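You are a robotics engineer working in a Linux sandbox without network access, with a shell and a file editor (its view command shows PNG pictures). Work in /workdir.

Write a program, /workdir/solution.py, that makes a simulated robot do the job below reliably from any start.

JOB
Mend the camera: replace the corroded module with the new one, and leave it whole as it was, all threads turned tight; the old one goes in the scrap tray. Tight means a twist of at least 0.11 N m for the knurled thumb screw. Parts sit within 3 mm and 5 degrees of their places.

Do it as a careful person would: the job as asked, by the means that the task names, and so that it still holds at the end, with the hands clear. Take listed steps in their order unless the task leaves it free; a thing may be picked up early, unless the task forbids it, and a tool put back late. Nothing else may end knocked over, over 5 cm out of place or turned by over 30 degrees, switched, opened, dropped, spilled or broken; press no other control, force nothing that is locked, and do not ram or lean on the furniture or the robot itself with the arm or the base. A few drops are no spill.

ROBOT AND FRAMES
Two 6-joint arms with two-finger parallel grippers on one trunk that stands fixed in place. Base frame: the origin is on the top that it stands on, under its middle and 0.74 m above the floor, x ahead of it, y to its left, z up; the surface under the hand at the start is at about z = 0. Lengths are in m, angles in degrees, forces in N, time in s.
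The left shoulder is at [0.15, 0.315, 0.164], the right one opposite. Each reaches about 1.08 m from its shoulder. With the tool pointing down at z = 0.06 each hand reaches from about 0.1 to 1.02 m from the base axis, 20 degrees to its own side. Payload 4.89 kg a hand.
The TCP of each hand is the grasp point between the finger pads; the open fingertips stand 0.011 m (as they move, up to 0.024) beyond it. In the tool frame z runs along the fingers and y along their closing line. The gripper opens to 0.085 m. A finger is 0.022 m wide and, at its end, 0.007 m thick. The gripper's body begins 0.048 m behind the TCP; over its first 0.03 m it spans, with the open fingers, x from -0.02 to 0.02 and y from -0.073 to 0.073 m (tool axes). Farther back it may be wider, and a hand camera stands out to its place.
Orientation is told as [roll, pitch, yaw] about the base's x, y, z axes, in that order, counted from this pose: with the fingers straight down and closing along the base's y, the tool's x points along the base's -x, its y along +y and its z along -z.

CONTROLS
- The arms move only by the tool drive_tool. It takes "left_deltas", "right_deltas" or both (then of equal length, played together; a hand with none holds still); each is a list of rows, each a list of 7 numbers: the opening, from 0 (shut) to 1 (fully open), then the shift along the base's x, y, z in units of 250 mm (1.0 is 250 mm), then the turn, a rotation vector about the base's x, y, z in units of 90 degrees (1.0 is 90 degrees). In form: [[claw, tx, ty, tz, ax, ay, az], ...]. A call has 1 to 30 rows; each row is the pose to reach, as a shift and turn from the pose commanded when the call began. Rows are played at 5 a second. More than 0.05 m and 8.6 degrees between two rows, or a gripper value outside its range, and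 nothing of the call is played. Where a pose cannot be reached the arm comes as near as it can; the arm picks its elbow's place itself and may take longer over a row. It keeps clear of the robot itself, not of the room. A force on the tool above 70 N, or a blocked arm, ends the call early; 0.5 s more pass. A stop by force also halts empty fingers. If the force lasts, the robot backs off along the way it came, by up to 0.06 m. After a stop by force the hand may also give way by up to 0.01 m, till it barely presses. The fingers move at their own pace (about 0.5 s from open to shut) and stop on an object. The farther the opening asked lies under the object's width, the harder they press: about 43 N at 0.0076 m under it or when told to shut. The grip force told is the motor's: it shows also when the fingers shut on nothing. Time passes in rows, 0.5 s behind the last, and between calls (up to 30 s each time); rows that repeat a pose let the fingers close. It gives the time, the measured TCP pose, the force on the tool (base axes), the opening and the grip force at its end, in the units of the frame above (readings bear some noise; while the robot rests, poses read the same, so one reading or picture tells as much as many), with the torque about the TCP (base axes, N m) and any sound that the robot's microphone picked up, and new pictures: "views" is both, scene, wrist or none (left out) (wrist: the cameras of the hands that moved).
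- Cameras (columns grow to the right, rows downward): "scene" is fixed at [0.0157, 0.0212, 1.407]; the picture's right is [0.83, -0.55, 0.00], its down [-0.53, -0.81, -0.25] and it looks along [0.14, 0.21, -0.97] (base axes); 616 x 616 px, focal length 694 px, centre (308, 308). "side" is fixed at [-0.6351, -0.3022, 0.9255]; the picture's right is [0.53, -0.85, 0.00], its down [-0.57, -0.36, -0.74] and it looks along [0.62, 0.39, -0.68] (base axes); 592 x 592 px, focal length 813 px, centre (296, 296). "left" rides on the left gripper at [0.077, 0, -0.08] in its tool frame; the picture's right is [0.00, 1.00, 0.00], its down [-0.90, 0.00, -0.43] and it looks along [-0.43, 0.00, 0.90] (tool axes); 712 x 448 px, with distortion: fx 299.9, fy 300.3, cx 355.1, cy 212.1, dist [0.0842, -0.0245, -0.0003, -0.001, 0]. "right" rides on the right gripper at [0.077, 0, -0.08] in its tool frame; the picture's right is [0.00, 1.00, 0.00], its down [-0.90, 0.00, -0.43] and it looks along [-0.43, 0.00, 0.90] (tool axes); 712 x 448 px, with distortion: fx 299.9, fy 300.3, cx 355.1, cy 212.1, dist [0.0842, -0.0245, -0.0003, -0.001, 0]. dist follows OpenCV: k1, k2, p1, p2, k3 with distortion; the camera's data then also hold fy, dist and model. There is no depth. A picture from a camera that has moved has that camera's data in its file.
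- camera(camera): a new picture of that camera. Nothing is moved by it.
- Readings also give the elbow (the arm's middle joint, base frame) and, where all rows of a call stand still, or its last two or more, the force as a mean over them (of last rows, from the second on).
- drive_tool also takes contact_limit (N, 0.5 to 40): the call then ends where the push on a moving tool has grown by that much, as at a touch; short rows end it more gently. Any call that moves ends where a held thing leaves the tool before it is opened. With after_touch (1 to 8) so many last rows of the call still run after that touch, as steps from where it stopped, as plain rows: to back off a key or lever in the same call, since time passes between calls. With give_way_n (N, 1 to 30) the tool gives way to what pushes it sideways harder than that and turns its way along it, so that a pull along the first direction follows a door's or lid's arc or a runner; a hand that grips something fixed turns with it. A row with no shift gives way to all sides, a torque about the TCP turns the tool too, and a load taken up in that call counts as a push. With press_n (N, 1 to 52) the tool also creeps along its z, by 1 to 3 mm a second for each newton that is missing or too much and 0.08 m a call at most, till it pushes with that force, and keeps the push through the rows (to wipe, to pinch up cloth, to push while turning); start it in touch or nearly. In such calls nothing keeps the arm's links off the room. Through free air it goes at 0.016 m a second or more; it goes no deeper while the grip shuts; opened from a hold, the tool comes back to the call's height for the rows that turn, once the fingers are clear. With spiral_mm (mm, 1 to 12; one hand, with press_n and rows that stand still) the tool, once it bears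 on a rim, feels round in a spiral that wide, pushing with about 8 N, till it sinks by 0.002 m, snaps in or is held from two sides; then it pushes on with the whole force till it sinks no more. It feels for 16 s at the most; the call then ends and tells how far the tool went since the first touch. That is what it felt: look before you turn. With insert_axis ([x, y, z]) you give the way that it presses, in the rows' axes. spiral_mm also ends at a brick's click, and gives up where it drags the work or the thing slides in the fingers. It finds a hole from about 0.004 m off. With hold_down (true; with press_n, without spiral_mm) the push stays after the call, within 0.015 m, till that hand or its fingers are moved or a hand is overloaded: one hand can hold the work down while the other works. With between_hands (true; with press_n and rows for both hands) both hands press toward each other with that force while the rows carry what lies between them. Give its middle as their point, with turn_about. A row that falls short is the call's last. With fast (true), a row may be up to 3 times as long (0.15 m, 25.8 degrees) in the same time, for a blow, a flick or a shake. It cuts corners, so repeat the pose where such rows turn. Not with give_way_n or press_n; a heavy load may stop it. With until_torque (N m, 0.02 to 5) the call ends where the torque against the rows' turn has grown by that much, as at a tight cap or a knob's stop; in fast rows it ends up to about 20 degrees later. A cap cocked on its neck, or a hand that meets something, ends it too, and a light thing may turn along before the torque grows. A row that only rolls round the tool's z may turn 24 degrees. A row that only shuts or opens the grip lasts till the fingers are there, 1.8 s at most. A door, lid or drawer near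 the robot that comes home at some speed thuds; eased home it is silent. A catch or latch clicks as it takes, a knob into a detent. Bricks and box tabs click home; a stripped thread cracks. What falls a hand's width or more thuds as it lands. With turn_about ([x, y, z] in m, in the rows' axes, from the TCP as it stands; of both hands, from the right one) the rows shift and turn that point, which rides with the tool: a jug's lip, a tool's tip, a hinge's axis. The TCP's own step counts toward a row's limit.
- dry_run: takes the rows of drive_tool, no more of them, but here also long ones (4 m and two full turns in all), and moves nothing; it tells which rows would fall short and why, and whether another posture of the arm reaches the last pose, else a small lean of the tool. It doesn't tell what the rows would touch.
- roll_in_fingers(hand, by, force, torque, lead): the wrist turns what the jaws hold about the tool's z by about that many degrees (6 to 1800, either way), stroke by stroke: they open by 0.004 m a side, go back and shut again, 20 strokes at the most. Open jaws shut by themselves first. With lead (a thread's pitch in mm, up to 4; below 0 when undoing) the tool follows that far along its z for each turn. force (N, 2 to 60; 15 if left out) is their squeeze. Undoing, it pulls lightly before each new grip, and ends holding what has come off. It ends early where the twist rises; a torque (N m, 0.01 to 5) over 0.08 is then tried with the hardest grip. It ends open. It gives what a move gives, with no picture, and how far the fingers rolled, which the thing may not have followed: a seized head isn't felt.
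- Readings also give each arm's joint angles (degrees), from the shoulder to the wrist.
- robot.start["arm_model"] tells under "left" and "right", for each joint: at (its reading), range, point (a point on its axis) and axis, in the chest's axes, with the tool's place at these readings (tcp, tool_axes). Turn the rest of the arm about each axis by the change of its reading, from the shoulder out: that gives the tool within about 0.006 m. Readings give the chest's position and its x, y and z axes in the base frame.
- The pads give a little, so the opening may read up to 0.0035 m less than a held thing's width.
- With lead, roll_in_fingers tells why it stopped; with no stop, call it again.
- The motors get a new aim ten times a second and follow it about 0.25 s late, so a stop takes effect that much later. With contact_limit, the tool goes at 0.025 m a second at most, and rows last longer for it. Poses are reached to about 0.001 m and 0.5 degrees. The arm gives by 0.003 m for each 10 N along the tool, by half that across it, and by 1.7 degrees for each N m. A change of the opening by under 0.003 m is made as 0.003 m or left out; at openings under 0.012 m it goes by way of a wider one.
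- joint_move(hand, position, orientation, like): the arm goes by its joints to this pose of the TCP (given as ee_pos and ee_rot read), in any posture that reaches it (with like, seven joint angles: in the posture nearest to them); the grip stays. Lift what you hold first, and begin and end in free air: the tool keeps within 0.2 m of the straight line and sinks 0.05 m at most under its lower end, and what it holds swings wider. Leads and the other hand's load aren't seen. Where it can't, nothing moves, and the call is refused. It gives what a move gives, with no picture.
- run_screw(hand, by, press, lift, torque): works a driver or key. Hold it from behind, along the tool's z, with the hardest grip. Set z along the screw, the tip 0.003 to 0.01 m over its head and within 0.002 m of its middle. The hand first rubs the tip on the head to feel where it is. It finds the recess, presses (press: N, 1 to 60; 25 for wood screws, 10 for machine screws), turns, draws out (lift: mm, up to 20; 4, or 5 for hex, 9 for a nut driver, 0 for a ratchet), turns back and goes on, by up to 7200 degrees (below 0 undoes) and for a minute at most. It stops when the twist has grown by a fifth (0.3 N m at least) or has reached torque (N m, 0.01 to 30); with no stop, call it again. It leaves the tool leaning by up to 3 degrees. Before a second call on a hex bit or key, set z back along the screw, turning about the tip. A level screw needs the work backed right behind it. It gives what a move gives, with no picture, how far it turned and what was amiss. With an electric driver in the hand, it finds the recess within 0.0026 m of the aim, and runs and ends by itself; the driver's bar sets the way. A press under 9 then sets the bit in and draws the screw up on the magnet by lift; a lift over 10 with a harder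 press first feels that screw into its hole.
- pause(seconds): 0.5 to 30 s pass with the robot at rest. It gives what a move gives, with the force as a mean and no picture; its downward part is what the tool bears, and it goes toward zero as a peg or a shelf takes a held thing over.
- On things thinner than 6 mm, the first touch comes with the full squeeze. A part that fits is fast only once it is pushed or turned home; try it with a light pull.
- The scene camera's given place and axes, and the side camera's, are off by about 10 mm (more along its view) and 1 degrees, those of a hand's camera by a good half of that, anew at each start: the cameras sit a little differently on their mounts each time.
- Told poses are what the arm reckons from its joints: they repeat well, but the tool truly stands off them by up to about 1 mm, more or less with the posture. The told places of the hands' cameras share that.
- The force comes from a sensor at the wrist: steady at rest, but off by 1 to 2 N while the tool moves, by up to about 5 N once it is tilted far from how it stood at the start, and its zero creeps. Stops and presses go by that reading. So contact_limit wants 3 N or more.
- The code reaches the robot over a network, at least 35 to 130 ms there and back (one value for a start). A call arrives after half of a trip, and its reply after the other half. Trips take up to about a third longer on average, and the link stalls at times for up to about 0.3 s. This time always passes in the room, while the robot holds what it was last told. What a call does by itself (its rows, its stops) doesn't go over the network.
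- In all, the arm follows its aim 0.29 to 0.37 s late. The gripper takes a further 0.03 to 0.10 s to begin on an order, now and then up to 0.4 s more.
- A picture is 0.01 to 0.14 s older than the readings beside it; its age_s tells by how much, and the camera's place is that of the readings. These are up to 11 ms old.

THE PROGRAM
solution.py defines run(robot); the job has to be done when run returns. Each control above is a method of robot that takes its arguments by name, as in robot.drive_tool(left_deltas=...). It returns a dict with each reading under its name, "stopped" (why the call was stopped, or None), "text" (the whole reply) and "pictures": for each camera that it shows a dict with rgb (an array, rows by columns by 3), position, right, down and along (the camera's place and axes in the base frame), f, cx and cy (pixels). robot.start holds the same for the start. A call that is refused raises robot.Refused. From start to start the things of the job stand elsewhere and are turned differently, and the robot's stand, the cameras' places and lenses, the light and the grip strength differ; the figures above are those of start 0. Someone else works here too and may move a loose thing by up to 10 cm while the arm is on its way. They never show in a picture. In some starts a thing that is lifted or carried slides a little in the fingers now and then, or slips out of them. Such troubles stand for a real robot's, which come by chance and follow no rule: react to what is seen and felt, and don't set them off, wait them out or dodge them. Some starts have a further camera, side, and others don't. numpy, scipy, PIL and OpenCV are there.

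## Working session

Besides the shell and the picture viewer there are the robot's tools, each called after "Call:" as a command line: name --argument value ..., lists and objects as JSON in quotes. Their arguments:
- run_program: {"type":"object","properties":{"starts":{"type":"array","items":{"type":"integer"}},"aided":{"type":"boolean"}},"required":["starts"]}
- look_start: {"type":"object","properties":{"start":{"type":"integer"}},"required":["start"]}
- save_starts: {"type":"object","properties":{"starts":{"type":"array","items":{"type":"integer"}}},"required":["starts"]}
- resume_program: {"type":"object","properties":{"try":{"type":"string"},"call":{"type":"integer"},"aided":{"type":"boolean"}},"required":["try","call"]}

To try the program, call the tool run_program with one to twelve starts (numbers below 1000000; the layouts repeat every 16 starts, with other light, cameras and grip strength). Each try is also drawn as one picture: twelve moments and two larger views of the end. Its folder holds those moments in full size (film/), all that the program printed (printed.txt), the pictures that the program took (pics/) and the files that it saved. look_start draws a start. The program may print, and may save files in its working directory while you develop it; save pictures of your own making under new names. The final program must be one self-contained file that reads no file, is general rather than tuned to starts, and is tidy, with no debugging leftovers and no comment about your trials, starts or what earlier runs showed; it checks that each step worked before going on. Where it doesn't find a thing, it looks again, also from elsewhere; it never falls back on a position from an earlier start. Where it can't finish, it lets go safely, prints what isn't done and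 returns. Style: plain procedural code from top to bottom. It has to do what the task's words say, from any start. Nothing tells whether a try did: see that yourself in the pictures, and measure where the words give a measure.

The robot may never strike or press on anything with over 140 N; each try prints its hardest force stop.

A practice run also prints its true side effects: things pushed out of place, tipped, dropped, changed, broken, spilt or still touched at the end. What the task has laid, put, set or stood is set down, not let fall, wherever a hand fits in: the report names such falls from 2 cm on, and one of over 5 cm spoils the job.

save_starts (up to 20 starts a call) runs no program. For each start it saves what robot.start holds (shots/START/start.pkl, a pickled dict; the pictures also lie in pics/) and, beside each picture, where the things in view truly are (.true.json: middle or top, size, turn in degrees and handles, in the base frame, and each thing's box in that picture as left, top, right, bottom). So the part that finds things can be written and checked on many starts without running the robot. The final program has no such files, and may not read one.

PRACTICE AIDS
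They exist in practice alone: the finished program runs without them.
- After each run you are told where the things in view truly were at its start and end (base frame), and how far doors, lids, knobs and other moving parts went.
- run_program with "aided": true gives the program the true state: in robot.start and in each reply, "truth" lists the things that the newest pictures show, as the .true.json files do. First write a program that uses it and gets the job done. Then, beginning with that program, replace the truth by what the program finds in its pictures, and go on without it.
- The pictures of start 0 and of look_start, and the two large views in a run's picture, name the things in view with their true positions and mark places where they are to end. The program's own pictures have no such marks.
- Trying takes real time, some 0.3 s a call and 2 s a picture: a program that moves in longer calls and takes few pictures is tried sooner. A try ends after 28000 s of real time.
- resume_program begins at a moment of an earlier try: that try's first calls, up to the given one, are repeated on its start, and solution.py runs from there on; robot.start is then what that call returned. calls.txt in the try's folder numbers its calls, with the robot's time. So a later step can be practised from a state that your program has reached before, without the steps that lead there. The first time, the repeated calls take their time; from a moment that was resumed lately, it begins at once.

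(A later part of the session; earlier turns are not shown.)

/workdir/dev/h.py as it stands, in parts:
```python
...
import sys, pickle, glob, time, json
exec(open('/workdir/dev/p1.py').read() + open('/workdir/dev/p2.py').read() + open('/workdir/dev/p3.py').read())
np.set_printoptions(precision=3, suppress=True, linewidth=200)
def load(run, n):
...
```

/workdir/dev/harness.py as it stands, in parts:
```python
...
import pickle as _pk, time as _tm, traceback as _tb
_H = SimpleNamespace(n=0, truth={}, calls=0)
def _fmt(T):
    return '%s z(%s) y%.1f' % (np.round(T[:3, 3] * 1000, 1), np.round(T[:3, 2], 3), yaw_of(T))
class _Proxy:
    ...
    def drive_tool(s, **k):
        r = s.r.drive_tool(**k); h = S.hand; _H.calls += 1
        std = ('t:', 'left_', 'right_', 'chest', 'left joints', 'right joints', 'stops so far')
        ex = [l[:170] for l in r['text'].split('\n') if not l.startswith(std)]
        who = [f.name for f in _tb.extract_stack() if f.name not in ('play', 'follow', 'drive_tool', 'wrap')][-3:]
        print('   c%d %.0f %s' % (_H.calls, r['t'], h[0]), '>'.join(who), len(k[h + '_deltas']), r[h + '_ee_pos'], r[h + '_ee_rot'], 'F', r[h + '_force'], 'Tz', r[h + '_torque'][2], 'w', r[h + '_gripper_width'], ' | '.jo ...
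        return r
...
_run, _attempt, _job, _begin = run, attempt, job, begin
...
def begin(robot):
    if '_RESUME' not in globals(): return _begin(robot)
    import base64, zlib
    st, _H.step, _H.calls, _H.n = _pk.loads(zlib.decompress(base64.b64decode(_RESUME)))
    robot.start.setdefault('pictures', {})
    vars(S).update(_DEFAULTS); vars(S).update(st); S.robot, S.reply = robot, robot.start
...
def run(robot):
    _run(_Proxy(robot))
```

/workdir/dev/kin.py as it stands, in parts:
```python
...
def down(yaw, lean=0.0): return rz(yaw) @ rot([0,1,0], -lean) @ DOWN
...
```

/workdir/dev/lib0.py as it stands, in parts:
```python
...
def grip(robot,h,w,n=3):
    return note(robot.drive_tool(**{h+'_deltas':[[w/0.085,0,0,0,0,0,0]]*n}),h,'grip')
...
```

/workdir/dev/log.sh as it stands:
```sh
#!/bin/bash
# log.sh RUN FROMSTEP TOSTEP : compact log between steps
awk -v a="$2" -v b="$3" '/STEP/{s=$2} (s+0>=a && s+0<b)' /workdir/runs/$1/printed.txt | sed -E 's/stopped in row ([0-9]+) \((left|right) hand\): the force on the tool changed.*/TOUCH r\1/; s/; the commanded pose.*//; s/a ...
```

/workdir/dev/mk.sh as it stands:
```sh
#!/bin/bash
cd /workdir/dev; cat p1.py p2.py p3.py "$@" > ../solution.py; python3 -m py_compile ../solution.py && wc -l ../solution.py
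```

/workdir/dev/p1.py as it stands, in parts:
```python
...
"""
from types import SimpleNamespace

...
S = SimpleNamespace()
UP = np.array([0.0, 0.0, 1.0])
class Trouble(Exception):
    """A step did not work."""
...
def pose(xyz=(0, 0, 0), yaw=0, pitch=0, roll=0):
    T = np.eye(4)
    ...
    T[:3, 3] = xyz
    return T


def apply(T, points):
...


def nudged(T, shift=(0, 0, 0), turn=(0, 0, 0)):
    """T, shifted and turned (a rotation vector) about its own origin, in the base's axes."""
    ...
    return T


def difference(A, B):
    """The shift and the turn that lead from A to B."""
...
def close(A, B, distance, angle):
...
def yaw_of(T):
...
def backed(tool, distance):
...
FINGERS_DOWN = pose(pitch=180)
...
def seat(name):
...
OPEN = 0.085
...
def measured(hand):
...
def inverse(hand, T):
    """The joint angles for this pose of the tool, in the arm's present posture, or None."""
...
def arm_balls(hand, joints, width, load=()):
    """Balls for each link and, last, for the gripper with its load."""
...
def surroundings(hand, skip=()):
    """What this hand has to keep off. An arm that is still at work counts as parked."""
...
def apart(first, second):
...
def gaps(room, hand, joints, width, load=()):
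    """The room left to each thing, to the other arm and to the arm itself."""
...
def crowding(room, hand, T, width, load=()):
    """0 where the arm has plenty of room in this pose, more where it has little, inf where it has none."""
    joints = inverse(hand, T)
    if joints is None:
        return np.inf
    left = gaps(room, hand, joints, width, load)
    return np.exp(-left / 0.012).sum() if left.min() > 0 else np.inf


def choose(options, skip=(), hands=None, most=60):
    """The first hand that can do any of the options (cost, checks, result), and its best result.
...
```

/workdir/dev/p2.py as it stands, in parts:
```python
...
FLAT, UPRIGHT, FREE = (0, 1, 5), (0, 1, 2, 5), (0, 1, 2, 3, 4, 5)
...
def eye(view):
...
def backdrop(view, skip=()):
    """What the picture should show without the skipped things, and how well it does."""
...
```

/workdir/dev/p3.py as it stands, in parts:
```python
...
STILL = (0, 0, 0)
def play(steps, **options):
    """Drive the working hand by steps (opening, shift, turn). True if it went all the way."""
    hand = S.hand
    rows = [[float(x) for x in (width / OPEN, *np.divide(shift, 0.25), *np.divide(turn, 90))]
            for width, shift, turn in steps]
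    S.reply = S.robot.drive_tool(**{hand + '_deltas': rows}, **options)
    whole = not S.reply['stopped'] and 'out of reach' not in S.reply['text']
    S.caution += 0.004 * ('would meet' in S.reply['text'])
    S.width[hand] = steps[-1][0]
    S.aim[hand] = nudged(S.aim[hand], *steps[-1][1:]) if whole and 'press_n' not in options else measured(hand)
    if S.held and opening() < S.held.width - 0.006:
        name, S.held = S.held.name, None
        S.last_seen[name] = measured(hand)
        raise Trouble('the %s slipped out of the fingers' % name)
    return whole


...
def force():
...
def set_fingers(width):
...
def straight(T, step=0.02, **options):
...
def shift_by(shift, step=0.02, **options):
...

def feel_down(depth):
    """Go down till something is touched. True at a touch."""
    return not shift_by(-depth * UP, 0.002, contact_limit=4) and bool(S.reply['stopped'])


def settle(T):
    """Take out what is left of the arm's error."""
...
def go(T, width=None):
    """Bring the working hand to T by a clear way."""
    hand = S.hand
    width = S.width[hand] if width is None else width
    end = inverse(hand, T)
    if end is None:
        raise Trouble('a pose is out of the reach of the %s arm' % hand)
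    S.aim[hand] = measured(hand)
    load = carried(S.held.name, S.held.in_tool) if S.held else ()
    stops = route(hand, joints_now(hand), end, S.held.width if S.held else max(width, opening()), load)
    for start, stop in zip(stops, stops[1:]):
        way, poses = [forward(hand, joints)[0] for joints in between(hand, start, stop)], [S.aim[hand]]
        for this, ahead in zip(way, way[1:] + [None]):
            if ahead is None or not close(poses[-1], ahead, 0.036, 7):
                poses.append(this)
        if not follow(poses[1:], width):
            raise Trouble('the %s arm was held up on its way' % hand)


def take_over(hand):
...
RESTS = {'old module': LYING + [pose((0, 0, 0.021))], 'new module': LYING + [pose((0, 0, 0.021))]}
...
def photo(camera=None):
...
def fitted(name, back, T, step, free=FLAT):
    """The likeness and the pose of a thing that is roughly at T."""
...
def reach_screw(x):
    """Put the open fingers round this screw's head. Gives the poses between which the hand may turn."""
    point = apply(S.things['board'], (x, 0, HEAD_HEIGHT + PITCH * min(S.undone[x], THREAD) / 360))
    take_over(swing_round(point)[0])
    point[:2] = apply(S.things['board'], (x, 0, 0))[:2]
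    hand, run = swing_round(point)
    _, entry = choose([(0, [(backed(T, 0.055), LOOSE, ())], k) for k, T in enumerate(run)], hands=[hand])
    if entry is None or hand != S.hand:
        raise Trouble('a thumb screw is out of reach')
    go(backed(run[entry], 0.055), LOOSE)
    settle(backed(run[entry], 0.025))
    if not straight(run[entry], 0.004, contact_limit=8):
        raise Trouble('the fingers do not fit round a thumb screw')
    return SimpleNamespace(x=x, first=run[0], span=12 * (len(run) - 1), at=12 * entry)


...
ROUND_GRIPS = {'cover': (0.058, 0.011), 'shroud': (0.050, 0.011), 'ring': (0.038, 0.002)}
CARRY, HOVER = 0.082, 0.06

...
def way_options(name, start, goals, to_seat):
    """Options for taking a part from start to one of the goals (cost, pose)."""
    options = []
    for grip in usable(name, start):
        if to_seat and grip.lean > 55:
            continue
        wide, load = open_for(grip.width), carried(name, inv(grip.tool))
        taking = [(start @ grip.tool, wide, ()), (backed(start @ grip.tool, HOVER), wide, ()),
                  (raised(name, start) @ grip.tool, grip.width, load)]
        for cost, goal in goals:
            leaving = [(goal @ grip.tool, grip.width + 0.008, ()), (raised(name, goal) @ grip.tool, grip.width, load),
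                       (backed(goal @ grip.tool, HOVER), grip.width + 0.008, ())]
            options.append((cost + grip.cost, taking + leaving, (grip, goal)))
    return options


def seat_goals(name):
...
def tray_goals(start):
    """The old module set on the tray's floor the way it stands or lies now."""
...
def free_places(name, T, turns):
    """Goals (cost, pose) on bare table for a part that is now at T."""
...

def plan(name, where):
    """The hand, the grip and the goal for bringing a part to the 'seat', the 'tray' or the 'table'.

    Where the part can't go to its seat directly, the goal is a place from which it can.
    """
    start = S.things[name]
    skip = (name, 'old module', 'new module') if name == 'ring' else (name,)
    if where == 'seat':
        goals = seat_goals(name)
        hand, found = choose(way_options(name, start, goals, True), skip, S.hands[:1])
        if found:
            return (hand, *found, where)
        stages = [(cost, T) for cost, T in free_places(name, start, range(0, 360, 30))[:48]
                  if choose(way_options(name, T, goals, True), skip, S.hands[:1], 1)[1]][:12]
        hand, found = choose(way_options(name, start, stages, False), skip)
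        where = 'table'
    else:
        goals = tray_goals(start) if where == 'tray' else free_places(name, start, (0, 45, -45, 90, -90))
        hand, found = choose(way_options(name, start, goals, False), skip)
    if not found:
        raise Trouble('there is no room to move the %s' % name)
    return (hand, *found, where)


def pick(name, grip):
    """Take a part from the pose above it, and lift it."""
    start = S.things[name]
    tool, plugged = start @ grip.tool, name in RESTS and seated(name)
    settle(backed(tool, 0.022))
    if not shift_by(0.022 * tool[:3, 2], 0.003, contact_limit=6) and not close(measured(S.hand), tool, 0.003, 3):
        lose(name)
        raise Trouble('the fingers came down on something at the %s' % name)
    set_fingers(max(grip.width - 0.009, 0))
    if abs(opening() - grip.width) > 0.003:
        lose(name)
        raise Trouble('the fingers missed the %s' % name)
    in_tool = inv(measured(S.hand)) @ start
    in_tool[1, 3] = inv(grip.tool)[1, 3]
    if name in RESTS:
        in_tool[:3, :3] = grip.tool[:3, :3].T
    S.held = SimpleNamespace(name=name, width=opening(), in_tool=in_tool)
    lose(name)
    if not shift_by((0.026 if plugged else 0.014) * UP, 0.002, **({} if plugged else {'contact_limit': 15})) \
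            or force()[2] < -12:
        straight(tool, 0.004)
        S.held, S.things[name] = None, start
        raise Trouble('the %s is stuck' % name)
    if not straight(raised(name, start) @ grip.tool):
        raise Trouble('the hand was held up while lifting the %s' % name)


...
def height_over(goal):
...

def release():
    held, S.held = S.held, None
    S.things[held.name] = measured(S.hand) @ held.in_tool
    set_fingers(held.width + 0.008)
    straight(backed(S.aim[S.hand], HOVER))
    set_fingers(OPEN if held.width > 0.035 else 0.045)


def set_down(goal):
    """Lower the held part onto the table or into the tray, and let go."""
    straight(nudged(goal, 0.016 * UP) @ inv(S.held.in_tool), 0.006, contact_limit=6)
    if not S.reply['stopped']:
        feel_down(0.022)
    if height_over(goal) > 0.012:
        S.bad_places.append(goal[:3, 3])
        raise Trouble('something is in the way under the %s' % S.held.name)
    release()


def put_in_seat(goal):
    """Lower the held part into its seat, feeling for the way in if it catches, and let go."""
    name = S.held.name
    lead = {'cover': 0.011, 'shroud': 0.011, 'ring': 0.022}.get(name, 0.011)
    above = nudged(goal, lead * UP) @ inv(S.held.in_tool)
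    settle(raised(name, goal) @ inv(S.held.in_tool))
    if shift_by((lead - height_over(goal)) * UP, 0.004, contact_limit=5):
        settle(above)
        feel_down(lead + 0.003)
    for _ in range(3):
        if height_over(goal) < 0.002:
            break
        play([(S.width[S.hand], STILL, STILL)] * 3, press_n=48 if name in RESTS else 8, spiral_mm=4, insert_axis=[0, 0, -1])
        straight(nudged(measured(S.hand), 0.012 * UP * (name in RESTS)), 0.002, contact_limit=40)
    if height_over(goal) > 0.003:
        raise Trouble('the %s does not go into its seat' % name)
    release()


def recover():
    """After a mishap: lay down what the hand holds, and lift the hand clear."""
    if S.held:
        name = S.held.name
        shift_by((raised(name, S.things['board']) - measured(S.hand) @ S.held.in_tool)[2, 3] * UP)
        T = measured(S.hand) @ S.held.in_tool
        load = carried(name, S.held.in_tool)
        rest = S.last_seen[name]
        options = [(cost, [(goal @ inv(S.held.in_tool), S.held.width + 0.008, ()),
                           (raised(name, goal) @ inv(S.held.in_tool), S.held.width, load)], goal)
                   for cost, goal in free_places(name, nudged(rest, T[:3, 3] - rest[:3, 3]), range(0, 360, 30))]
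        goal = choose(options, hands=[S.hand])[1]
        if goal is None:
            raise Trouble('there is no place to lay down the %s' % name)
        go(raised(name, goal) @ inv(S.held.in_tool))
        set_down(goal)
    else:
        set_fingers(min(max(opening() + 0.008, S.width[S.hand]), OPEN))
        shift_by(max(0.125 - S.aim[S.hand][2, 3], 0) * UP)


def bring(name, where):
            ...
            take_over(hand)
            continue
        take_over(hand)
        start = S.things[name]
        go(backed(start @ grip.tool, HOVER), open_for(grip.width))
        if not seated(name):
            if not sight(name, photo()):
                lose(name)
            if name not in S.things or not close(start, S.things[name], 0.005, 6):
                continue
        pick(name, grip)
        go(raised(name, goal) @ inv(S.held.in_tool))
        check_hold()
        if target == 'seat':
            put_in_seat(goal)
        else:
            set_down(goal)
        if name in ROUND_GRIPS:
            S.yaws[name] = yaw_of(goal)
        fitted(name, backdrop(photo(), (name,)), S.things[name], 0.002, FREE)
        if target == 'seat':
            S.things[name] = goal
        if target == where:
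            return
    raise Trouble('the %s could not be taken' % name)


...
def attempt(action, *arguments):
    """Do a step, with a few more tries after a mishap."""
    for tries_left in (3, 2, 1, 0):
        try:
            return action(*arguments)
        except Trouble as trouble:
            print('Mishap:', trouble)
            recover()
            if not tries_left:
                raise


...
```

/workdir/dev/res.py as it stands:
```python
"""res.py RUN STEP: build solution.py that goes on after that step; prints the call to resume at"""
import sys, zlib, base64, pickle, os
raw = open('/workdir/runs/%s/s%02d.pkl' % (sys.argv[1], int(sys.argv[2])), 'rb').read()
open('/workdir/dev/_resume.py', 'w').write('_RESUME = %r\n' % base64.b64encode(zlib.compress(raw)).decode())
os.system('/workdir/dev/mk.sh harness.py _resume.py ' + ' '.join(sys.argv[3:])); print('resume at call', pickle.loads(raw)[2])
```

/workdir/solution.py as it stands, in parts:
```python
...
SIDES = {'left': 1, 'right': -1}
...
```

```bash
cd /workdir && python3 - <<'EOF'
def sub(f,a,b,n=1):
    s=open(f).read(); assert s.count(a)>=1,(f,a); open(f,'w').write(s.replace(a,b) if n==0 else s.replace(a,b,n))
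def block(f,start,end,new):
    s=open(f).read(); i=s.index(start); j=s.index(end,i); open(f,'w').write(s[:i]+new+s[j:])
f='dev/p3.py'
block(f,'def feel_down','def go(','''def resync():
    """Take out half of what the hand, hanging free, stands off from its aim."""
    shift, turn = difference(S.aim[S.hand], measured(S.hand))
    S.aim[S.hand] = nudged(S.aim[S.hand], shift / 2, turn / 2)


''')
sub(f,"    S.aim[hand] = measured(hand)\n    load","    resync()\n    load")
sub(f,"""            raise Trouble('the %s arm was held up on its way' % hand)
""","""            raise Trouble('the %s arm was held up on its way' % hand)
        resync()
""")
sub(f,"    settle(backed(run[entry], 0.025))\n    if not straight(run[entry], 0.004, contact_limit=8):","    if not (straight(backed(run[entry], 0.025)) and straight(run[entry], 0.004, contact_limit=8)):")
sub(f,"        if to_seat and grip.lean > 55:","        if to_seat and grip.lean:")
block(f,'def plan(name','def pick(','''def plan(name, where):
    """The hand, the grip and the goal for bringing a part to the 'seat', the 'tray' or the 'table'.

    A part goes into its seat with the fingers straight down. Where it can't from the way it lies, the goal is a
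    place where it stands upright, or failing that, one from which it can be stood up.
    """
    start, near = S.things[name], S.hands[:1]
    skip = (name, 'old module', 'new module') if name == 'ring' else (name,)
    if where == 'seat':
        goals, rests = seat_goals(name), [np.eye(4), start]
    else:
        goals, rests = tray_goals(start) if where == 'tray' else free_places(name, start, (0, 45, -45, 90, -90)), []
    while True:
        to_seat = where == 'seat'
        hand, found = choose(way_options(name, start, goals, to_seat), skip, near if len(rests) else None)
        if found:
            return (hand, *found, where)
        if not rests:
            raise Trouble('there is no room to move the %s' % name)
        rest = rests.pop(0)
        stages = free_places(name, nudged(rest, (start - rest)[:3, 3]), range(0, 360, 30))
        goals = list(islice(((cost, T) for cost, T in stages
                             if choose(way_options(name, T, goals, to_seat), skip, near, 1)[1]), 24))
        where = 'table'


''')
sub('dev/p1.py',"from types import","from itertools import islice\nfrom types import")
sub(f,'''    settle(backed(tool, 0.022))
    if not shift_by(0.022 * tool[:3, 2], 0.003, contact_limit=6) and''','''    straight(backed(tool, 0.022))
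    if not straight(tool, 0.003, contact_limit=6) and''')
block(f,'def release','def recover','''def release():
    held, S.held = S.held, None
    S.things[held.name] = measured(S.hand) @ held.in_tool
    set_fingers(held.width + 0.008)
    straight(backed(S.aim[S.hand], HOVER))


def lower(goal, free_above):
    """Lower the held part toward the goal till it bears on something. Gives its height over the goal."""
    if shift_by((free_above - height_over(goal)) * UP, 0.005, contact_limit=6):
        shift_by(-(free_above + 0.006) * UP, 0.002, contact_limit=4)
    for _ in range(3):
        height = height_over(goal)
        if height > 0.002:
            shift_by(-(height + 0.003) * UP, 0.002, contact_limit=9)
        if height - height_over(goal) < 0.001:
            break
    return height_over(goal)


def set_down(goal):
    """Lower the held part onto the table or into the tray, and let go."""
    name = S.held.name
    if lower(goal, 0.016) > 0.012:
        S.bad_places.append(goal[:3, 3])
        raise Trouble('something is in the way under the %s' % name)
    release()
    S.things[name] = nudged(goal, (S.things[name] - goal)[:3, 3] * (1, 1, 0))


def feel_round():
    play([(S.width[S.hand], STILL, STILL)] * 3, press_n=8, spiral_mm=4)


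def plug_in(goal):
    """Push the held module home and try it with a light pull. True if it is fast."""
    for pushes in ((30,), (30, 15), (35, 20)):
        for push in pushes:
            shift_by(-0.025 * UP, 0.0015, contact_limit=push)
        play([(S.width[S.hand], STILL, STILL)])
        if height_over(goal) < 0.002 and not shift_by(0.004 * UP, 0.0004, contact_limit=3):
            return True
    return False


def put_in_seat(goal):
    """Lower the held part into its seat, feeling for the way in if it catches, and let go."""
    name = S.held.name
    mouth = 0.0055 if name in RESTS else 0.002
    if lower(goal, 0.022 if name == 'ring' else 0.013) > mouth:
        feel_round()
    if height_over(goal) > mouth + 0.001 or (name in RESTS and not plug_in(goal)):
        raise Trouble('the %s does not go into its seat' % name)
    release()


''')
EOF
python3 dev/res.py 016_start1 9; python3 - <<'EOF'
import os
os.chdir('/workdir')
exec(open('/workdir/dev/h.py').read())
for run,n in (('016_start1',22),('016_start5',19)):
    d=load(run,n); name='new module'
    for k in range(3):
        t=time.time(); hand,grip,goal,target=plan(name,'seat')
        print(name,hand,grip.lean,grip.width,target,((inv(S.things['board'])@goal)[:3,3]*1000).round(),goal[:3,2],round(time.time()-t,1))
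        S.things[name]=goal
        if target=='seat': break
EOF
```

```text
1479 ../solution.py
resume at call 187
new module right 180 0.013 table [ 232. -126.   21.] [0. 0. 1.] 1.0
new module right 0 0.03 seat [ 0. -0. 45.] [0. 0. 1.] 0.0
new module right 40 0.03 table [ 195. -187.   21.] [0. 0. 1.] 0.8
new module right 0 0.03 seat [-0. -0. 45.] [0. 0. 1.] 0.1
```

```bash
cd /workdir && cat > dev/res.py <<'EOF'
"""res.py RUN:STEP ... [extra.py]: build solution.py that goes on after that step; prints the calls to resume at"""
import sys, zlib, base64, pickle, os
L = []
for a in [a for a in sys.argv[1:] if ':' in a]:
    run, step = a.split(':'); raw = open('/workdir/runs/%s/s%02d.pkl' % (run, int(step)), 'rb').read()
    L.append(base64.b64encode(zlib.compress(raw)).decode()); print(run, 'resume at call', pickle.loads(raw)[2])
open('/workdir/dev/_resume.py', 'w').write('_RESUME = %r\n' % L)
os.system('/workdir/dev/mk.sh harness.py _resume.py ' + ' '.join(a for a in sys.argv[1:] if ':' not in a))
EOF
python3 - <<'EOF'
f='/workdir/dev/harness.py'; s=open(f).read()
s=s.replace("    st, _H.step, _H.calls, _H.n = _pk.loads(zlib.decompress(base64.b64decode(_RESUME)))\n","    st, _H.step, _H.calls, _H.n = min((_pk.loads(zlib.decompress(base64.b64decode(x))) for x in _RESUME), key=lambda e: sum(norm(e[0]['aim'][h][:3, 3] - robot.start[h + '_ee_pos']) for h in SIDES))\n")
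s=s.replace("    _run(_Proxy(robot))\n","    try: _run(_Proxy(robot))\n    finally: print(('.' * 99 + '\\n') * 0, end='')\n")
open(f,'w').write(s)
EOF
python3 dev/res.py 016_start1:9 016_start5:9; sed -n '186,188p' runs/016_start1/calls.txt | cut -c1-150
```

```text
1480 ../solution.py
016_start1 resume at call 187
016_start5 resume at call 166
186 418.2 s drive_tool
187 418.3 s camera
188 420.8 s drive_tool
```

Call:
resume_program --try "016_start1" --call 187 --aided true

```text
start 1: the program ran to its end; ended at 541 s after 61 calls; force stops 0; side effects: none; picture: runs/017_start1/film.png
truly, at the start (base frame, m): infrared lamp ring middle [0.225, -0.27, 0.053], turned -45.0 degrees; lens shroud middle [0.225, -0.27, 0.046], turned -45.0 degrees; dome cover middle [0.225, -0.27, 0.062], turned -45.0 degrees; new module middle [0.35, -0.369, 0.015], turned 146.0 degrees; knurled thumb screw middle [0.181, -0.226, 0.043], turned -45.0 degrees; knurled thumb screw middle [0.269, -0.314, 0.043], turned -45.0 degrees; corroded module middle [0.225, -0.27, 0.045], turned -45.0 degrees; scrap top [0.53, -0.409, 0.004], turned -83.0 degrees; leaflet middle [0.457, -0.058, 0.133], turned -44.0 degrees
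truly, at the end (base frame, m): infrared lamp ring middle [-0.04, -0.164, 0.005], turned -45.0 degrees; lens shroud middle [0.341, -0.164, 0.018], turned -45.0 degrees; dome cover middle [0.16, -0.064, 0.028], turned 15.0 degrees; new module middle [0.419, -0.284, 0.021], turned -1.0 degrees; knurled thumb screw middle [0.1, -0.08, 0.015], turned 158.0 degrees; knurled thumb screw middle [0.22, -0.048, 0.015], turned 153.0 degrees; corroded module middle [0.528, -0.408, 0.025], turned -75.0 degrees; scrap top [0.53, -0.409, 0.004], turned -83.0 degrees; leaflet middle [0.457, -0.058, 0.133], turned -44.0 degrees; scrap tray middle [0.53, -0.409, 0.013], turned -83.0 degrees
 stopped in row 12 (right hand): the force on the tool changed by as much as was asked; the commanded pose now lies on the row's line, as far along as the tool got
   c235 514 r set_down>release>set_fingers 3 [0.4199, -0.2837, 0.0368] [-0.2, 0.1, -1.1] F [-0.2, 0.4, 0.4] Tz 0.02 w 0.0377 
   c236 516 r set_down>release>straight 4 [0.4195, -0.2836, 0.0966] [-0.2, 0.1, -1.1] F [-0.3, 0.7, -0.8] Tz 0.0 w 0.0377 
   c237 518 r look_again>look_at>go 5 [0.4201, -0.2842, 0.191] [0.0, 0.2, -15.0] F [-0.3, 0.2, -0.7] Tz 0.0 w 0.0853 
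  c238 pic v029 right ['look_again', 'look_at']
  FIT new module like 0.89 [ 418.1 -284.6   21. ] z([0. 0. 1.]) y178.5 moved [-1.6 -0.7  0. ] [ 0.   0.  -0.5] err [-0.9 -0.6 -0. ] truth [0.419, -0.284, 0.021] yaw -1.0 tilt 0
Mishap: there is no room to move the new module
   c239 524 r attempt>recover>set_fingers 3 [0.4201, -0.2842, 0.191] [0.0, 0.2, -15.0] F [-0.4, 0.3, -0.7] Tz 0.01 w 0.0853 
   c240 525 r recover>shift_by>straight 2 [0.4201, -0.2842, 0.191] [0.0, 0.2, -15.0] F [-0.2, 0.3, -0.8] Tz 0.0 w 0.0853 
   c241 526 r look_again>look_at>go 2 [0.4178, -0.2847, 0.191] [0.0, 0.2, -15.0] F [-0.1, 0.4, -0.5] Tz -0.02 w 0.0853 
  c242 pic v030 right ['look_again', 'look_at']
  FIT new module like 0.89 [ 418.2 -284.5   21. ] z([0. 0. 1.]) y178.6 moved [0.1 0.1 0. ] [0.  0.  0.1] err [-0.8 -0.5 -0. ] truth [0.419, -0.284, 0.021] yaw -1.0 tilt 0
Mishap: there is no room to move the new module
   c243 532 r attempt>recover>set_fingers 3 [0.4178, -0.2847, 0.191] [0.0, 0.2, -15.0] F [0.0, 0.4, -0.5] Tz -0.01 w 0.0853 
   c244 533 r recover>shift_by>straight 2 [0.4178, -0.2847, 0.191] [0.0, 0.2, -15.0] F [-0.1, 0.5, -0.4] Tz 0.0 w 0.0853 
   c245 534 r look_again>look_at>go 2 [0.4177, -0.2846, 0.191] [-0.1, -0.3, -15.0] F [-0.1, 0.5, -0.6] Tz -0.02 w 0.0853 
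  c246 pic v031 right ['look_again', 'look_at']
  FIT new module like 0.89 [ 418.1 -284.5   21. ] z([0. 0. 1.]) y178.5 moved [-0.1 -0.   0. ] [ 0.  0. -0.] err [-0.9 -0.5 -0. ] truth [0.419, -0.284, 0.021] yaw -1.0 tilt 0
Mishap: there is no room to move the new module
   c247 540 r attempt>recover>set_fingers 3 [0.4177, -0.2846, 0.191] [-0.1, -0.3, -15.0] F [0.1, 0.6, -0.4] Tz -0.03 w 0.0853 
   c248 541 r recover>shift_by>straight 2 [0.4177, -0.2846, 0.191] [-0.1, -0.3, -15.0] F [0.1, 0.6, -0.5] Tz -0.03 w 0.0853 
Stopped: there is no room to move the new module. Not done: fit the new module; fit the ring; fit the shroud; fit the cover; tighten a thumb screw; tighten a thumb screw.
```

```bash
cd /workdir && dev/log.sh 017_start1 0 10 200 | grep -v -E ">go " | head -44
```

```text
  c189 pic v022 right ['look_again','look_at']
  FIT new module like 0.87 [ 347.2 -369.3   15. ] z([-0.809  0.587  0.   ]) y144.0 moved [-1.  -0.2  0. ] [ 0.   0.  -2.5] err [-2.8 -0.3 -0. ] truth [0.35,-0.369,0.015] yaw 146.0 tilt 90
  PLAN ('new module','seat') right lean 180 w 0.013 table board xy [ 232. -126.   21.] 0.9s
  c192 pic v023 right ['attempt','bring']
  FIT new module like 0.77 [ 348.2 -368.9   15. ] z([-0.84   0.542  0.   ]) y147.2 moved [1.  0.4 0. ] [-0.  -0.   3.2] err [-1.8  0.1 -0. ] truth [0.35,-0.369,0.015] yaw 146.0 tilt 90
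   c193 431 r bring>pick>straight 3 [0.3303,-0.3447,0.0549] [-15.3,-14.4,-28.9] F [-0.4,0.3,0.4] Tz 0.04 w 0.0237 
   c194 434 r bring>pick>straight 9 [0.3328,-0.3524,0.0343] [-15.2,-14.5,-28.9] F [-0.1,0.5,0.3] Tz 0.03 w 0.0237 
   c195 435 r bring>pick>set_fingers 3 [0.3327,-0.3524,0.0343] [-15.3,-14.4,-28.9] F [-0.3,0.3,0.4] Tz 0.05 w 0.014 
   c196 438 r pick>shift 8 [0.3329,-0.3527,0.0486] [-15.2,-14.4,-28.9] F [-0.4,0.2,-1.1] Tz 0.04 w 0.014 
   c197 439 r bring>pick>straight 5 [0.3324,-0.3526,0.1167] [-15.3,-14.4,-28.9] F [-0.4,0.3,-0.8] Tz 0.03 w 0.014 
  c199 pic v024 right ['bring','check_hold']
  FIT new module like 0.60 [ 299.8 -523.7   98. ] z([0.062 0.167 0.984]) y123.8 moved [-0.1  0.8 -5.3] [-9.4  3.7  3.1] err [-0.2  1.3 -3. ] truth [0.3,-0.525,0.101] yaw -60.0 tilt 0
   c200 449 r lower>shift 15 [0.3143,-0.5386,0.0586] [-0.4,74.9,-45.1] F [1.8,1.5,-0.5] Tz 0.34 w 0.014 
   c201 452 r lower>shift 13 [0.3143,-0.5384,0.0454] [-0.4,75.0,-45.1] F [1.3,2.2,0.8] Tz 0.34 w 0.014 TOUCH r10
   c202 453 r lower>shift 4 [0.3143,-0.5385,0.0452] [-0.2,75.4,-44.9] F [1.3,2.4,0.7] Tz 0.37 w 0.014 TOUCH r4
   c203 454 r set_down>release>set_fingers 3 [0.3143,-0.5385,0.0452] [-0.1,75.4,-44.8] F [1.5,2.1,-0.2] Tz 0.37 w 0.0224 
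   c204 456 r set_down>release>straight 4 [0.3556,-0.5791,0.06] [-0.1,75.4,-44.8] F [1.5,2.0,-1.0] Tz 0.35 w 0.0224 
  c205 pic v025 right ['attempt','bring']
  FIT new module like 0.83 [ 299.1 -525.1   19.4] z([-0.025 -0.037  0.999]) y117.3 moved [-0.9 -0.8 -1.6] [ 2.2 -1.4 -2.7] err [-0.9 -0.1 -1.6] truth [0.3,-0.525,0.021] yaw -61.0 tilt 0
  c207 pic v026 right ['look_again','look_at']
  FIT new module like 0.88 [ 299.  -525.6   21. ] z([0. 0. 1.]) y119.2 moved [-0.9 -1.2  0. ] [ 0.   0.  -0.8] err [-1.  -0.6 -0. ] truth [0.3,-0.525,0.021] yaw -61.0 tilt 0
  PLAN ('new module','seat') right lean 0 w 0.03 seat board xy [ 0. -0. 45.] 0.1s
  c209 pic v027 right ['attempt','bring']
  FIT new module like 0.86 [ 299.2 -525.7   21. ] z([0. 0. 1.]) y119.0 moved [ 0.2 -0.2  0. ] [ 0.   0.  -0.2] err [-0.8 -0.7 -0. ] truth [0.3,-0.525,0.021] yaw -61.0 tilt 0
   c210 464 r bring>pick>straight 3 [0.2994,-0.5256,0.0588] [-0.1,0.3,-61.0] F [-0.2,0.6,0.2] Tz 0.03 w 0.0408 
   c211 467 r bring>pick>straight 9 [0.2996,-0.5258,0.0373] [-0.1,0.2,-61.0] F [-0.2,0.4,0.2] Tz 0.03 w 0.0408 
   c212 468 r bring>pick>set_fingers 3 [0.2996,-0.5258,0.0373] [-0.1,0.2,-61.0] F [-0.4,0.3,0.3] Tz 0.02 w 0.0299 
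   c213 470 r pick>shift 8 [0.2997,-0.5256,0.0513] [-0.1,0.3,-61.0] F [-0.1,0.7,-1.2] Tz 0.01 w 0.0299 
   c214 472 r bring>pick>straight 5 [0.2994,-0.5255,0.1187] [-0.1,0.3,-61.0] F [-0.4,0.7,-1.2] Tz 0.01 w 0.0299 
  c216 pic v028 right ['bring','check_hold']
  FIT new module like 0.90 [ 223.4 -270.9  104.6] z([-0.044  0.012  0.999]) y135.1 moved [-0.7 -0.6  1.2] [-0.4 -2.2  0.3] err [-0.6 -0.9  0.6] truth [0.224,-0.27,0.104] yaw -45.0 tilt 1
   c217 478 r lower>shift 11 [0.2248,-0.2704,0.0742] [0.0,-0.4,-45.1] F [-0.2,0.6,-0.2] Tz -0.01 w 0.0299 
   c218 480 r lower>shift 11 [0.225,-0.2707,0.0667] [0.0,-0.4,-45.1] F [0.1,0.2,-1.0] Tz 0.02 w 0.0299 TOUCH r6
   c219 481 r lower>shift 6 [0.225,-0.2707,0.0661] [0.0,-0.4,-45.1] F [-0.4,0.3,-0.1] Tz 0.02 w 0.0299 TOUCH r4
   c220 484 r plug_in>shift 18 [0.225,-0.2704,0.0609] [-0.2,-0.3,-45.1] F [-5.6,-0.8,17.9] Tz 0.02 w 0.0299 right hand out of reach,approached as far as the arm can: row 10 (row 10: the arm would meet
   c221 485 r bring>put_in_seat>plug_in 1 [0.225,-0.2704,0.0609] [-0.2,-0.2,-45.1] F [-5.4,-0.9,16.9] Tz 0.03 w 0.0299 
   c222 488 r plug_in>shift 11 [0.2249,-0.2705,0.0608] [-0.1,-0.3,-45.1] F [-0.1,-0.1,3.2] Tz 0.0 w 0.0299 
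   c223 490 r plug_in>shift 18 [0.225,-0.2704,0.0608] [-0.2,-0.2,-45.1] F [-4.5,-1.6,16.0] Tz 0.04 w 0.0299 right hand out of reach,approached as far as the arm can: row 5 (row 5: the arm would meet t
   c224 491 r plug_in>shift 18 [0.225,-0.2704,0.0607] [-0.2,-0.2,-45.1] F [-5.1,-2.2,17.3] Tz -0.07 w 0.0299 right hand out of reach,approached as far as the arm can: row 3 (row 3: the arm would meet 
   c225 492 r bring>put_in_seat>plug_in 1 [0.225,-0.2705,0.0607] [-0.1,-0.2,-45.1] F [-4.2,-1.2,15.5] Tz 0.04 w 0.0299 
   c226 495 r plug_in>shift 11 [0.225,-0.2705,0.0607] [-0.1,-0.4,-45.1] F [-0.9,-0.1,3.9] Tz 0.01 w 0.0299 
   c227 497 r plug_in>shift 18 [0.225,-0.2704,0.0606] [-0.1,-0.4,-45.1] F [-4.9,-0.9,15.6] Tz -0.05 w 0.0299 right hand out of reach,approached as far as the arm can: row 5 (row 5: the arm would meet 
   c228 498 r plug_in>shift 18 [0.225,-0.2704,0.0605] [-0.1,-0.4,-45.1] F [-5.4,-0.6,15.7] Tz 0.15 w 0.0299 right hand out of reach,approached as far as the arm can: row 3 (row 3: the arm would meet t
   c229 499 r bring>put_in_seat>plug_in 1 [0.225,-0.2704,0.0604] [-0.1,-0.4,-45.1] F [-4.8,-1.3,16.0] Tz -0.03 w 0.0299 
```

```bash
cd /workdir && cat > dev/ed.py <<'EOF'
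def sub(f,a,b,n=1):
    f='/workdir/dev/'+f; s=open(f).read(); assert s.count(a)>=1,(f,a); open(f,'w').write(s.replace(a,b) if n==0 else s.replace(a,b,n))
def block(f,start,end,new):
    f='/workdir/dev/'+f; s=open(f).read(); i=s.index(start); j=s.index(end,i) if end else len(s); open(f,'w').write(s[:i]+new+s[j:])
EOF
python3 - <<'EOF'
exec(open('/workdir/dev/ed.py').read())
f='p3.py'
sub(f,"    S.caution += 0.004 * ('would meet' in S.reply['text'])\n","    S.caution = min(S.caution + 0.004 * ('would meet' in S.reply['text']), 0.008)\n")
sub('p1.py','''    """0 where the arm has plenty of room in this pose, more where it has little, inf where it has none."""
''','''    """0 where the arm has plenty of room in this pose, more where it has little, inf where it has none.

    With no opening given, the pose is only aimed at, to push, and only the robot itself can be in its way.
    """
''')
sub('p1.py',"    left = gaps(room, hand, joints, width, load)\n    return np.exp","    left = gaps(room, hand, joints, width, load) if width else gaps(room, hand, joints, OPEN / 2)[-3:]\n    return np.exp")
sub(f,"""            options.append((cost + grip.cost, taking""","""            if to_seat:
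                leaving.append((nudged(goal, -(0.016 if name in RESTS else 0.004) * UP) @ grip.tool, None, ()))
            options.append((cost + grip.cost, taking""")
block(f,'def plug_in','def put_in_seat','''def plug_in(goal, idle):
    """Push the held module home and try it with a light pull. True if it is fast."""
    for push in (28, 40):
        if shift_by(-0.025 * UP, 0.0015, contact_limit=push) or height_over(goal) > 0.002:
            shift_by(-(push + 12 + idle - force()[2]) * GIVE * UP, 0.0015)
        for _ in range(6):
            pull = idle - force()[2]
            if height_over(goal) > 0.0025 and pull > -3:
                break
            if pull > 2.5:
                return True
            shift_by((min(pull + 15, 4) - pull) * GIVE * UP)
    return False


''')
sub(f,"    mouth = 0.0055 if name in RESTS else 0.002\n","    mouth, idle = 0.0055 if name in RESTS else 0.002, force()[2]\n")
sub(f,"not plug_in(goal)","not plug_in(goal, idle)")
sub(f,"CARRY, HOVER = 0.082, 0.06","CARRY, HOVER, GIVE = 0.082, 0.06, 0.0003")
sub(f,'''    """Do a step, with a few more tries after a mishap."""
''','''    """Do a step, with a few more tries after a mishap."""
    S.caution = 0
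''')
sub(f,'''        fitted(name, backdrop(photo(), (name,)), S.things[name], 0.002, FREE)
''','''        back = backdrop(photo(), (name,))
        back.known = ~back.hidden
        fitted(name, back, goal if target == 'seat' else S.things[name], 0.002)
''')
sub(f,'''            if name not in S.things or not close(start, S.things[name], 0.005, 6):
                continue
''','''            if name not in S.things or not close(start, S.things[name], 0.008, 10):
                continue
''')
sub('harness.py','''_H = SimpleNamespace(n=0, truth={}, calls=0)
''','''_H = SimpleNamespace(n=0, truth={}, calls=0, log=open('log.txt', 'w'))
import builtins as _b
def print(*a, **k):
    _b.print(*a, file=_H.log, flush=True)
    if a and isinstance(a[0], str) and a[0].startswith(('Mishap', 'Stopped', 'Thumb', 'The camera', 'Looking')): _b.print(*a)
''')
sub('harness.py',"ex = [l[:170] for l","ex = [l.split('; the commanded')[0][:230] for l")
sub('harness.py',"    try: _run(_Proxy(robot))\n    finally: print(('.' * 99 + '\\n') * 0, end='')\n","    _run(_Proxy(robot))\n")
EOF
sed -i 's|printed.txt|log.txt|' dev/log.sh; python3 dev/res.py 016_start1:9
```

```text
1495 ../solution.py
016_start1 resume at call 187
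```

Call:
resume_program --try "016_start1" --call 187 --aided true

```text
start 1: the program ran to its end; ended at 458 s after 16 calls; force stops 0; side effects: none; picture: runs/018_start1/film.png
truly, at the start (base frame, m): infrared lamp ring middle [0.225, -0.27, 0.053], turned -45.0 degrees; lens shroud middle [0.225, -0.27, 0.046], turned -45.0 degrees; dome cover middle [0.225, -0.27, 0.062], turned -45.0 degrees; new module middle [0.35, -0.369, 0.015], turned 146.0 degrees; knurled thumb screw middle [0.181, -0.226, 0.043], turned -45.0 degrees; knurled thumb screw middle [0.269, -0.314, 0.043], turned -45.0 degrees; corroded module middle [0.225, -0.27, 0.045], turned -45.0 degrees; scrap top [0.53, -0.409, 0.004], turned -83.0 degrees; leaflet middle [0.457, -0.058, 0.133], turned -44.0 degrees
truly, at the end (base frame, m): infrared lamp ring middle [-0.04, -0.164, 0.005], turned -45.0 degrees; lens shroud middle [0.341, -0.164, 0.018], turned -45.0 degrees; dome cover middle [0.16, -0.064, 0.028], turned 15.0 degrees; new module middle [0.35, -0.369, 0.015], turned 146.0 degrees; knurled thumb screw middle [0.1, -0.08, 0.015], turned 158.0 degrees; knurled thumb screw middle [0.22, -0.048, 0.015], turned 153.0 degrees; corroded module middle [0.528, -0.408, 0.025], turned -75.0 degrees; scrap top [0.53, -0.409, 0.004], turned -83.0 degrees; scrap tray middle [0.53, -0.409, 0.013], turned -83.0 degrees; leaflet middle [0.457, -0.058, 0.133], turned -44.0 degrees
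Mishap: there is no room to move the new module
Mishap: there is no room to move the new module
Mishap: there is no room to move the new module
Mishap: there is no room to move the new module
Stopped: there is no room to move the new module. Not done: fit the new module; fit the ring; fit the shroud; fit the cover; tighten a thumb screw; tighten a thumb screw.
```

```bash
cd /workdir && cat > /tmp/a.py <<'EOF'
exec(open('/workdir/dev/h.py').read())
d=load('016_start1',22); room=surroundings('right',('new module',))
for yaw in (0,90,180,270):
  for dz in (0,-0.005,-0.016):
    T=pose(apply(seat('new module'),(0,0,0.016+dz)),yaw_of(seat('new module'))+yaw)@FINGERS_DOWN
    j=inverse('right',T)
    if j is None: print(yaw,dz,None); continue
    L=arm_balls('right',j,0.038); L2=arm_balls('right',j,OPEN)
    print(yaw,dz,j.round(),(gaps(room,'right',j,0.038)[-3:]*1000).round(),[[round(apart(A,L[k])*1000) for k in range(3)] for A in (np.vstack(L[5:8]),L[8][:52],L2[8][:52],L[8][52:-2],L[8][-2:])])
EOF
python3 /tmp/a.py; grep -m2 "would meet" runs/017_start1/printed.txt | cut -c100-400
```

```text
0 0 [  5. -38. 158. 120.  90.  50.] [305.   3. 112.] [[52, 46, 36], [84, 53, 67], [77, 48, 63], [114, 75, 84], [152, 52, 65]]
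0 -0.005 [  5. -37. 159. 122.  90.  50.] [307.  -1. 112.] [[48, 42, 32], [84, 55, 68], [77, 49, 64], [114, 76, 85], [152, 52, 65]]
0 -0.016 [  5. -35. 160. 125.  90.  50.] [311. -10. 112.] [[39, 32, 23], [84, 58, 71], [77, 53, 68], [114, 77, 85], [152, 54, 66]]
90 0 [  5. -38. 158. 120.  90. -40.] [305.   3.  94.] [[52, 46, 36], [141, 63, 74], [144, 60, 71], [122, 78, 85], [58, 33, 54]]
90 -0.005 [  5. -37. 159. 122.  90. -40.] [307.  -1.  94.] [[48, 42, 32], [141, 64, 75], [144, 61, 72], [122, 77, 85], [58, 33, 54]]
90 -0.016 [  5. -35. 160. 125.  90. -40.] [311. -10.  94.] [[39, 32, 23], [140, 67, 78], [145, 65, 76], [122, 77, 85], [58, 35, 56]]
180 0 [   5.  -38.  158.  120.   90. -130.] [305.   3. 112.] [[52, 46, 36], [84, 53, 67], [77, 48, 63], [114, 70, 79], [159, 141, 154]]
180 -0.005 [   5.  -37.  159.  122.   90. -130.] [307.  -1. 112.] [[48, 42, 32], [84, 55, 68], [77, 49, 64], [114, 70, 79], [160, 141, 154]]
180 -0.016 [   5.  -35.  160.  125.   90. -130.] [311. -10. 112.] [[39, 32, 23], [84, 58, 71], [77, 53, 68], [114, 71, 80], [159, 141, 154]]
270 0 [  5. -38. 158. 120.  90. 140.] [305.   3. 108.] [[52, 46, 36], [141, 63, 74], [144, 60, 71], [101, 65, 75], [206, 149, 158]]
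270 -0.005 [  5. -37. 159. 122.  90. 140.] [307.  -1. 108.] [[48, 42, 32], [141, 64, 75], [144, 61, 72], [101, 65, 75], [206, 149, 158]]
270 -0.016 [  5. -35. 160. 125.  90. 140.] [311. -10. 108.] [[39, 32, 23], [140, 67, 78], [145, 65, 76], [101, 65, 76], [206, 149, 158]]
.8, 17.9] Tz 0.02 w 0.0299 right hand out of reach, approached as far as the arm can: row 10 (row 10: the arm would meet the robot's body; short by 0.004 m and 0.0 degrees) | heard: snap
.6, 16.0] Tz 0.04 w 0.0299 right hand out of reach, approached as far as the arm can: row 5 (row 5: the arm would meet the robot's body; short by 0.003 m and 0.0 degrees)
```

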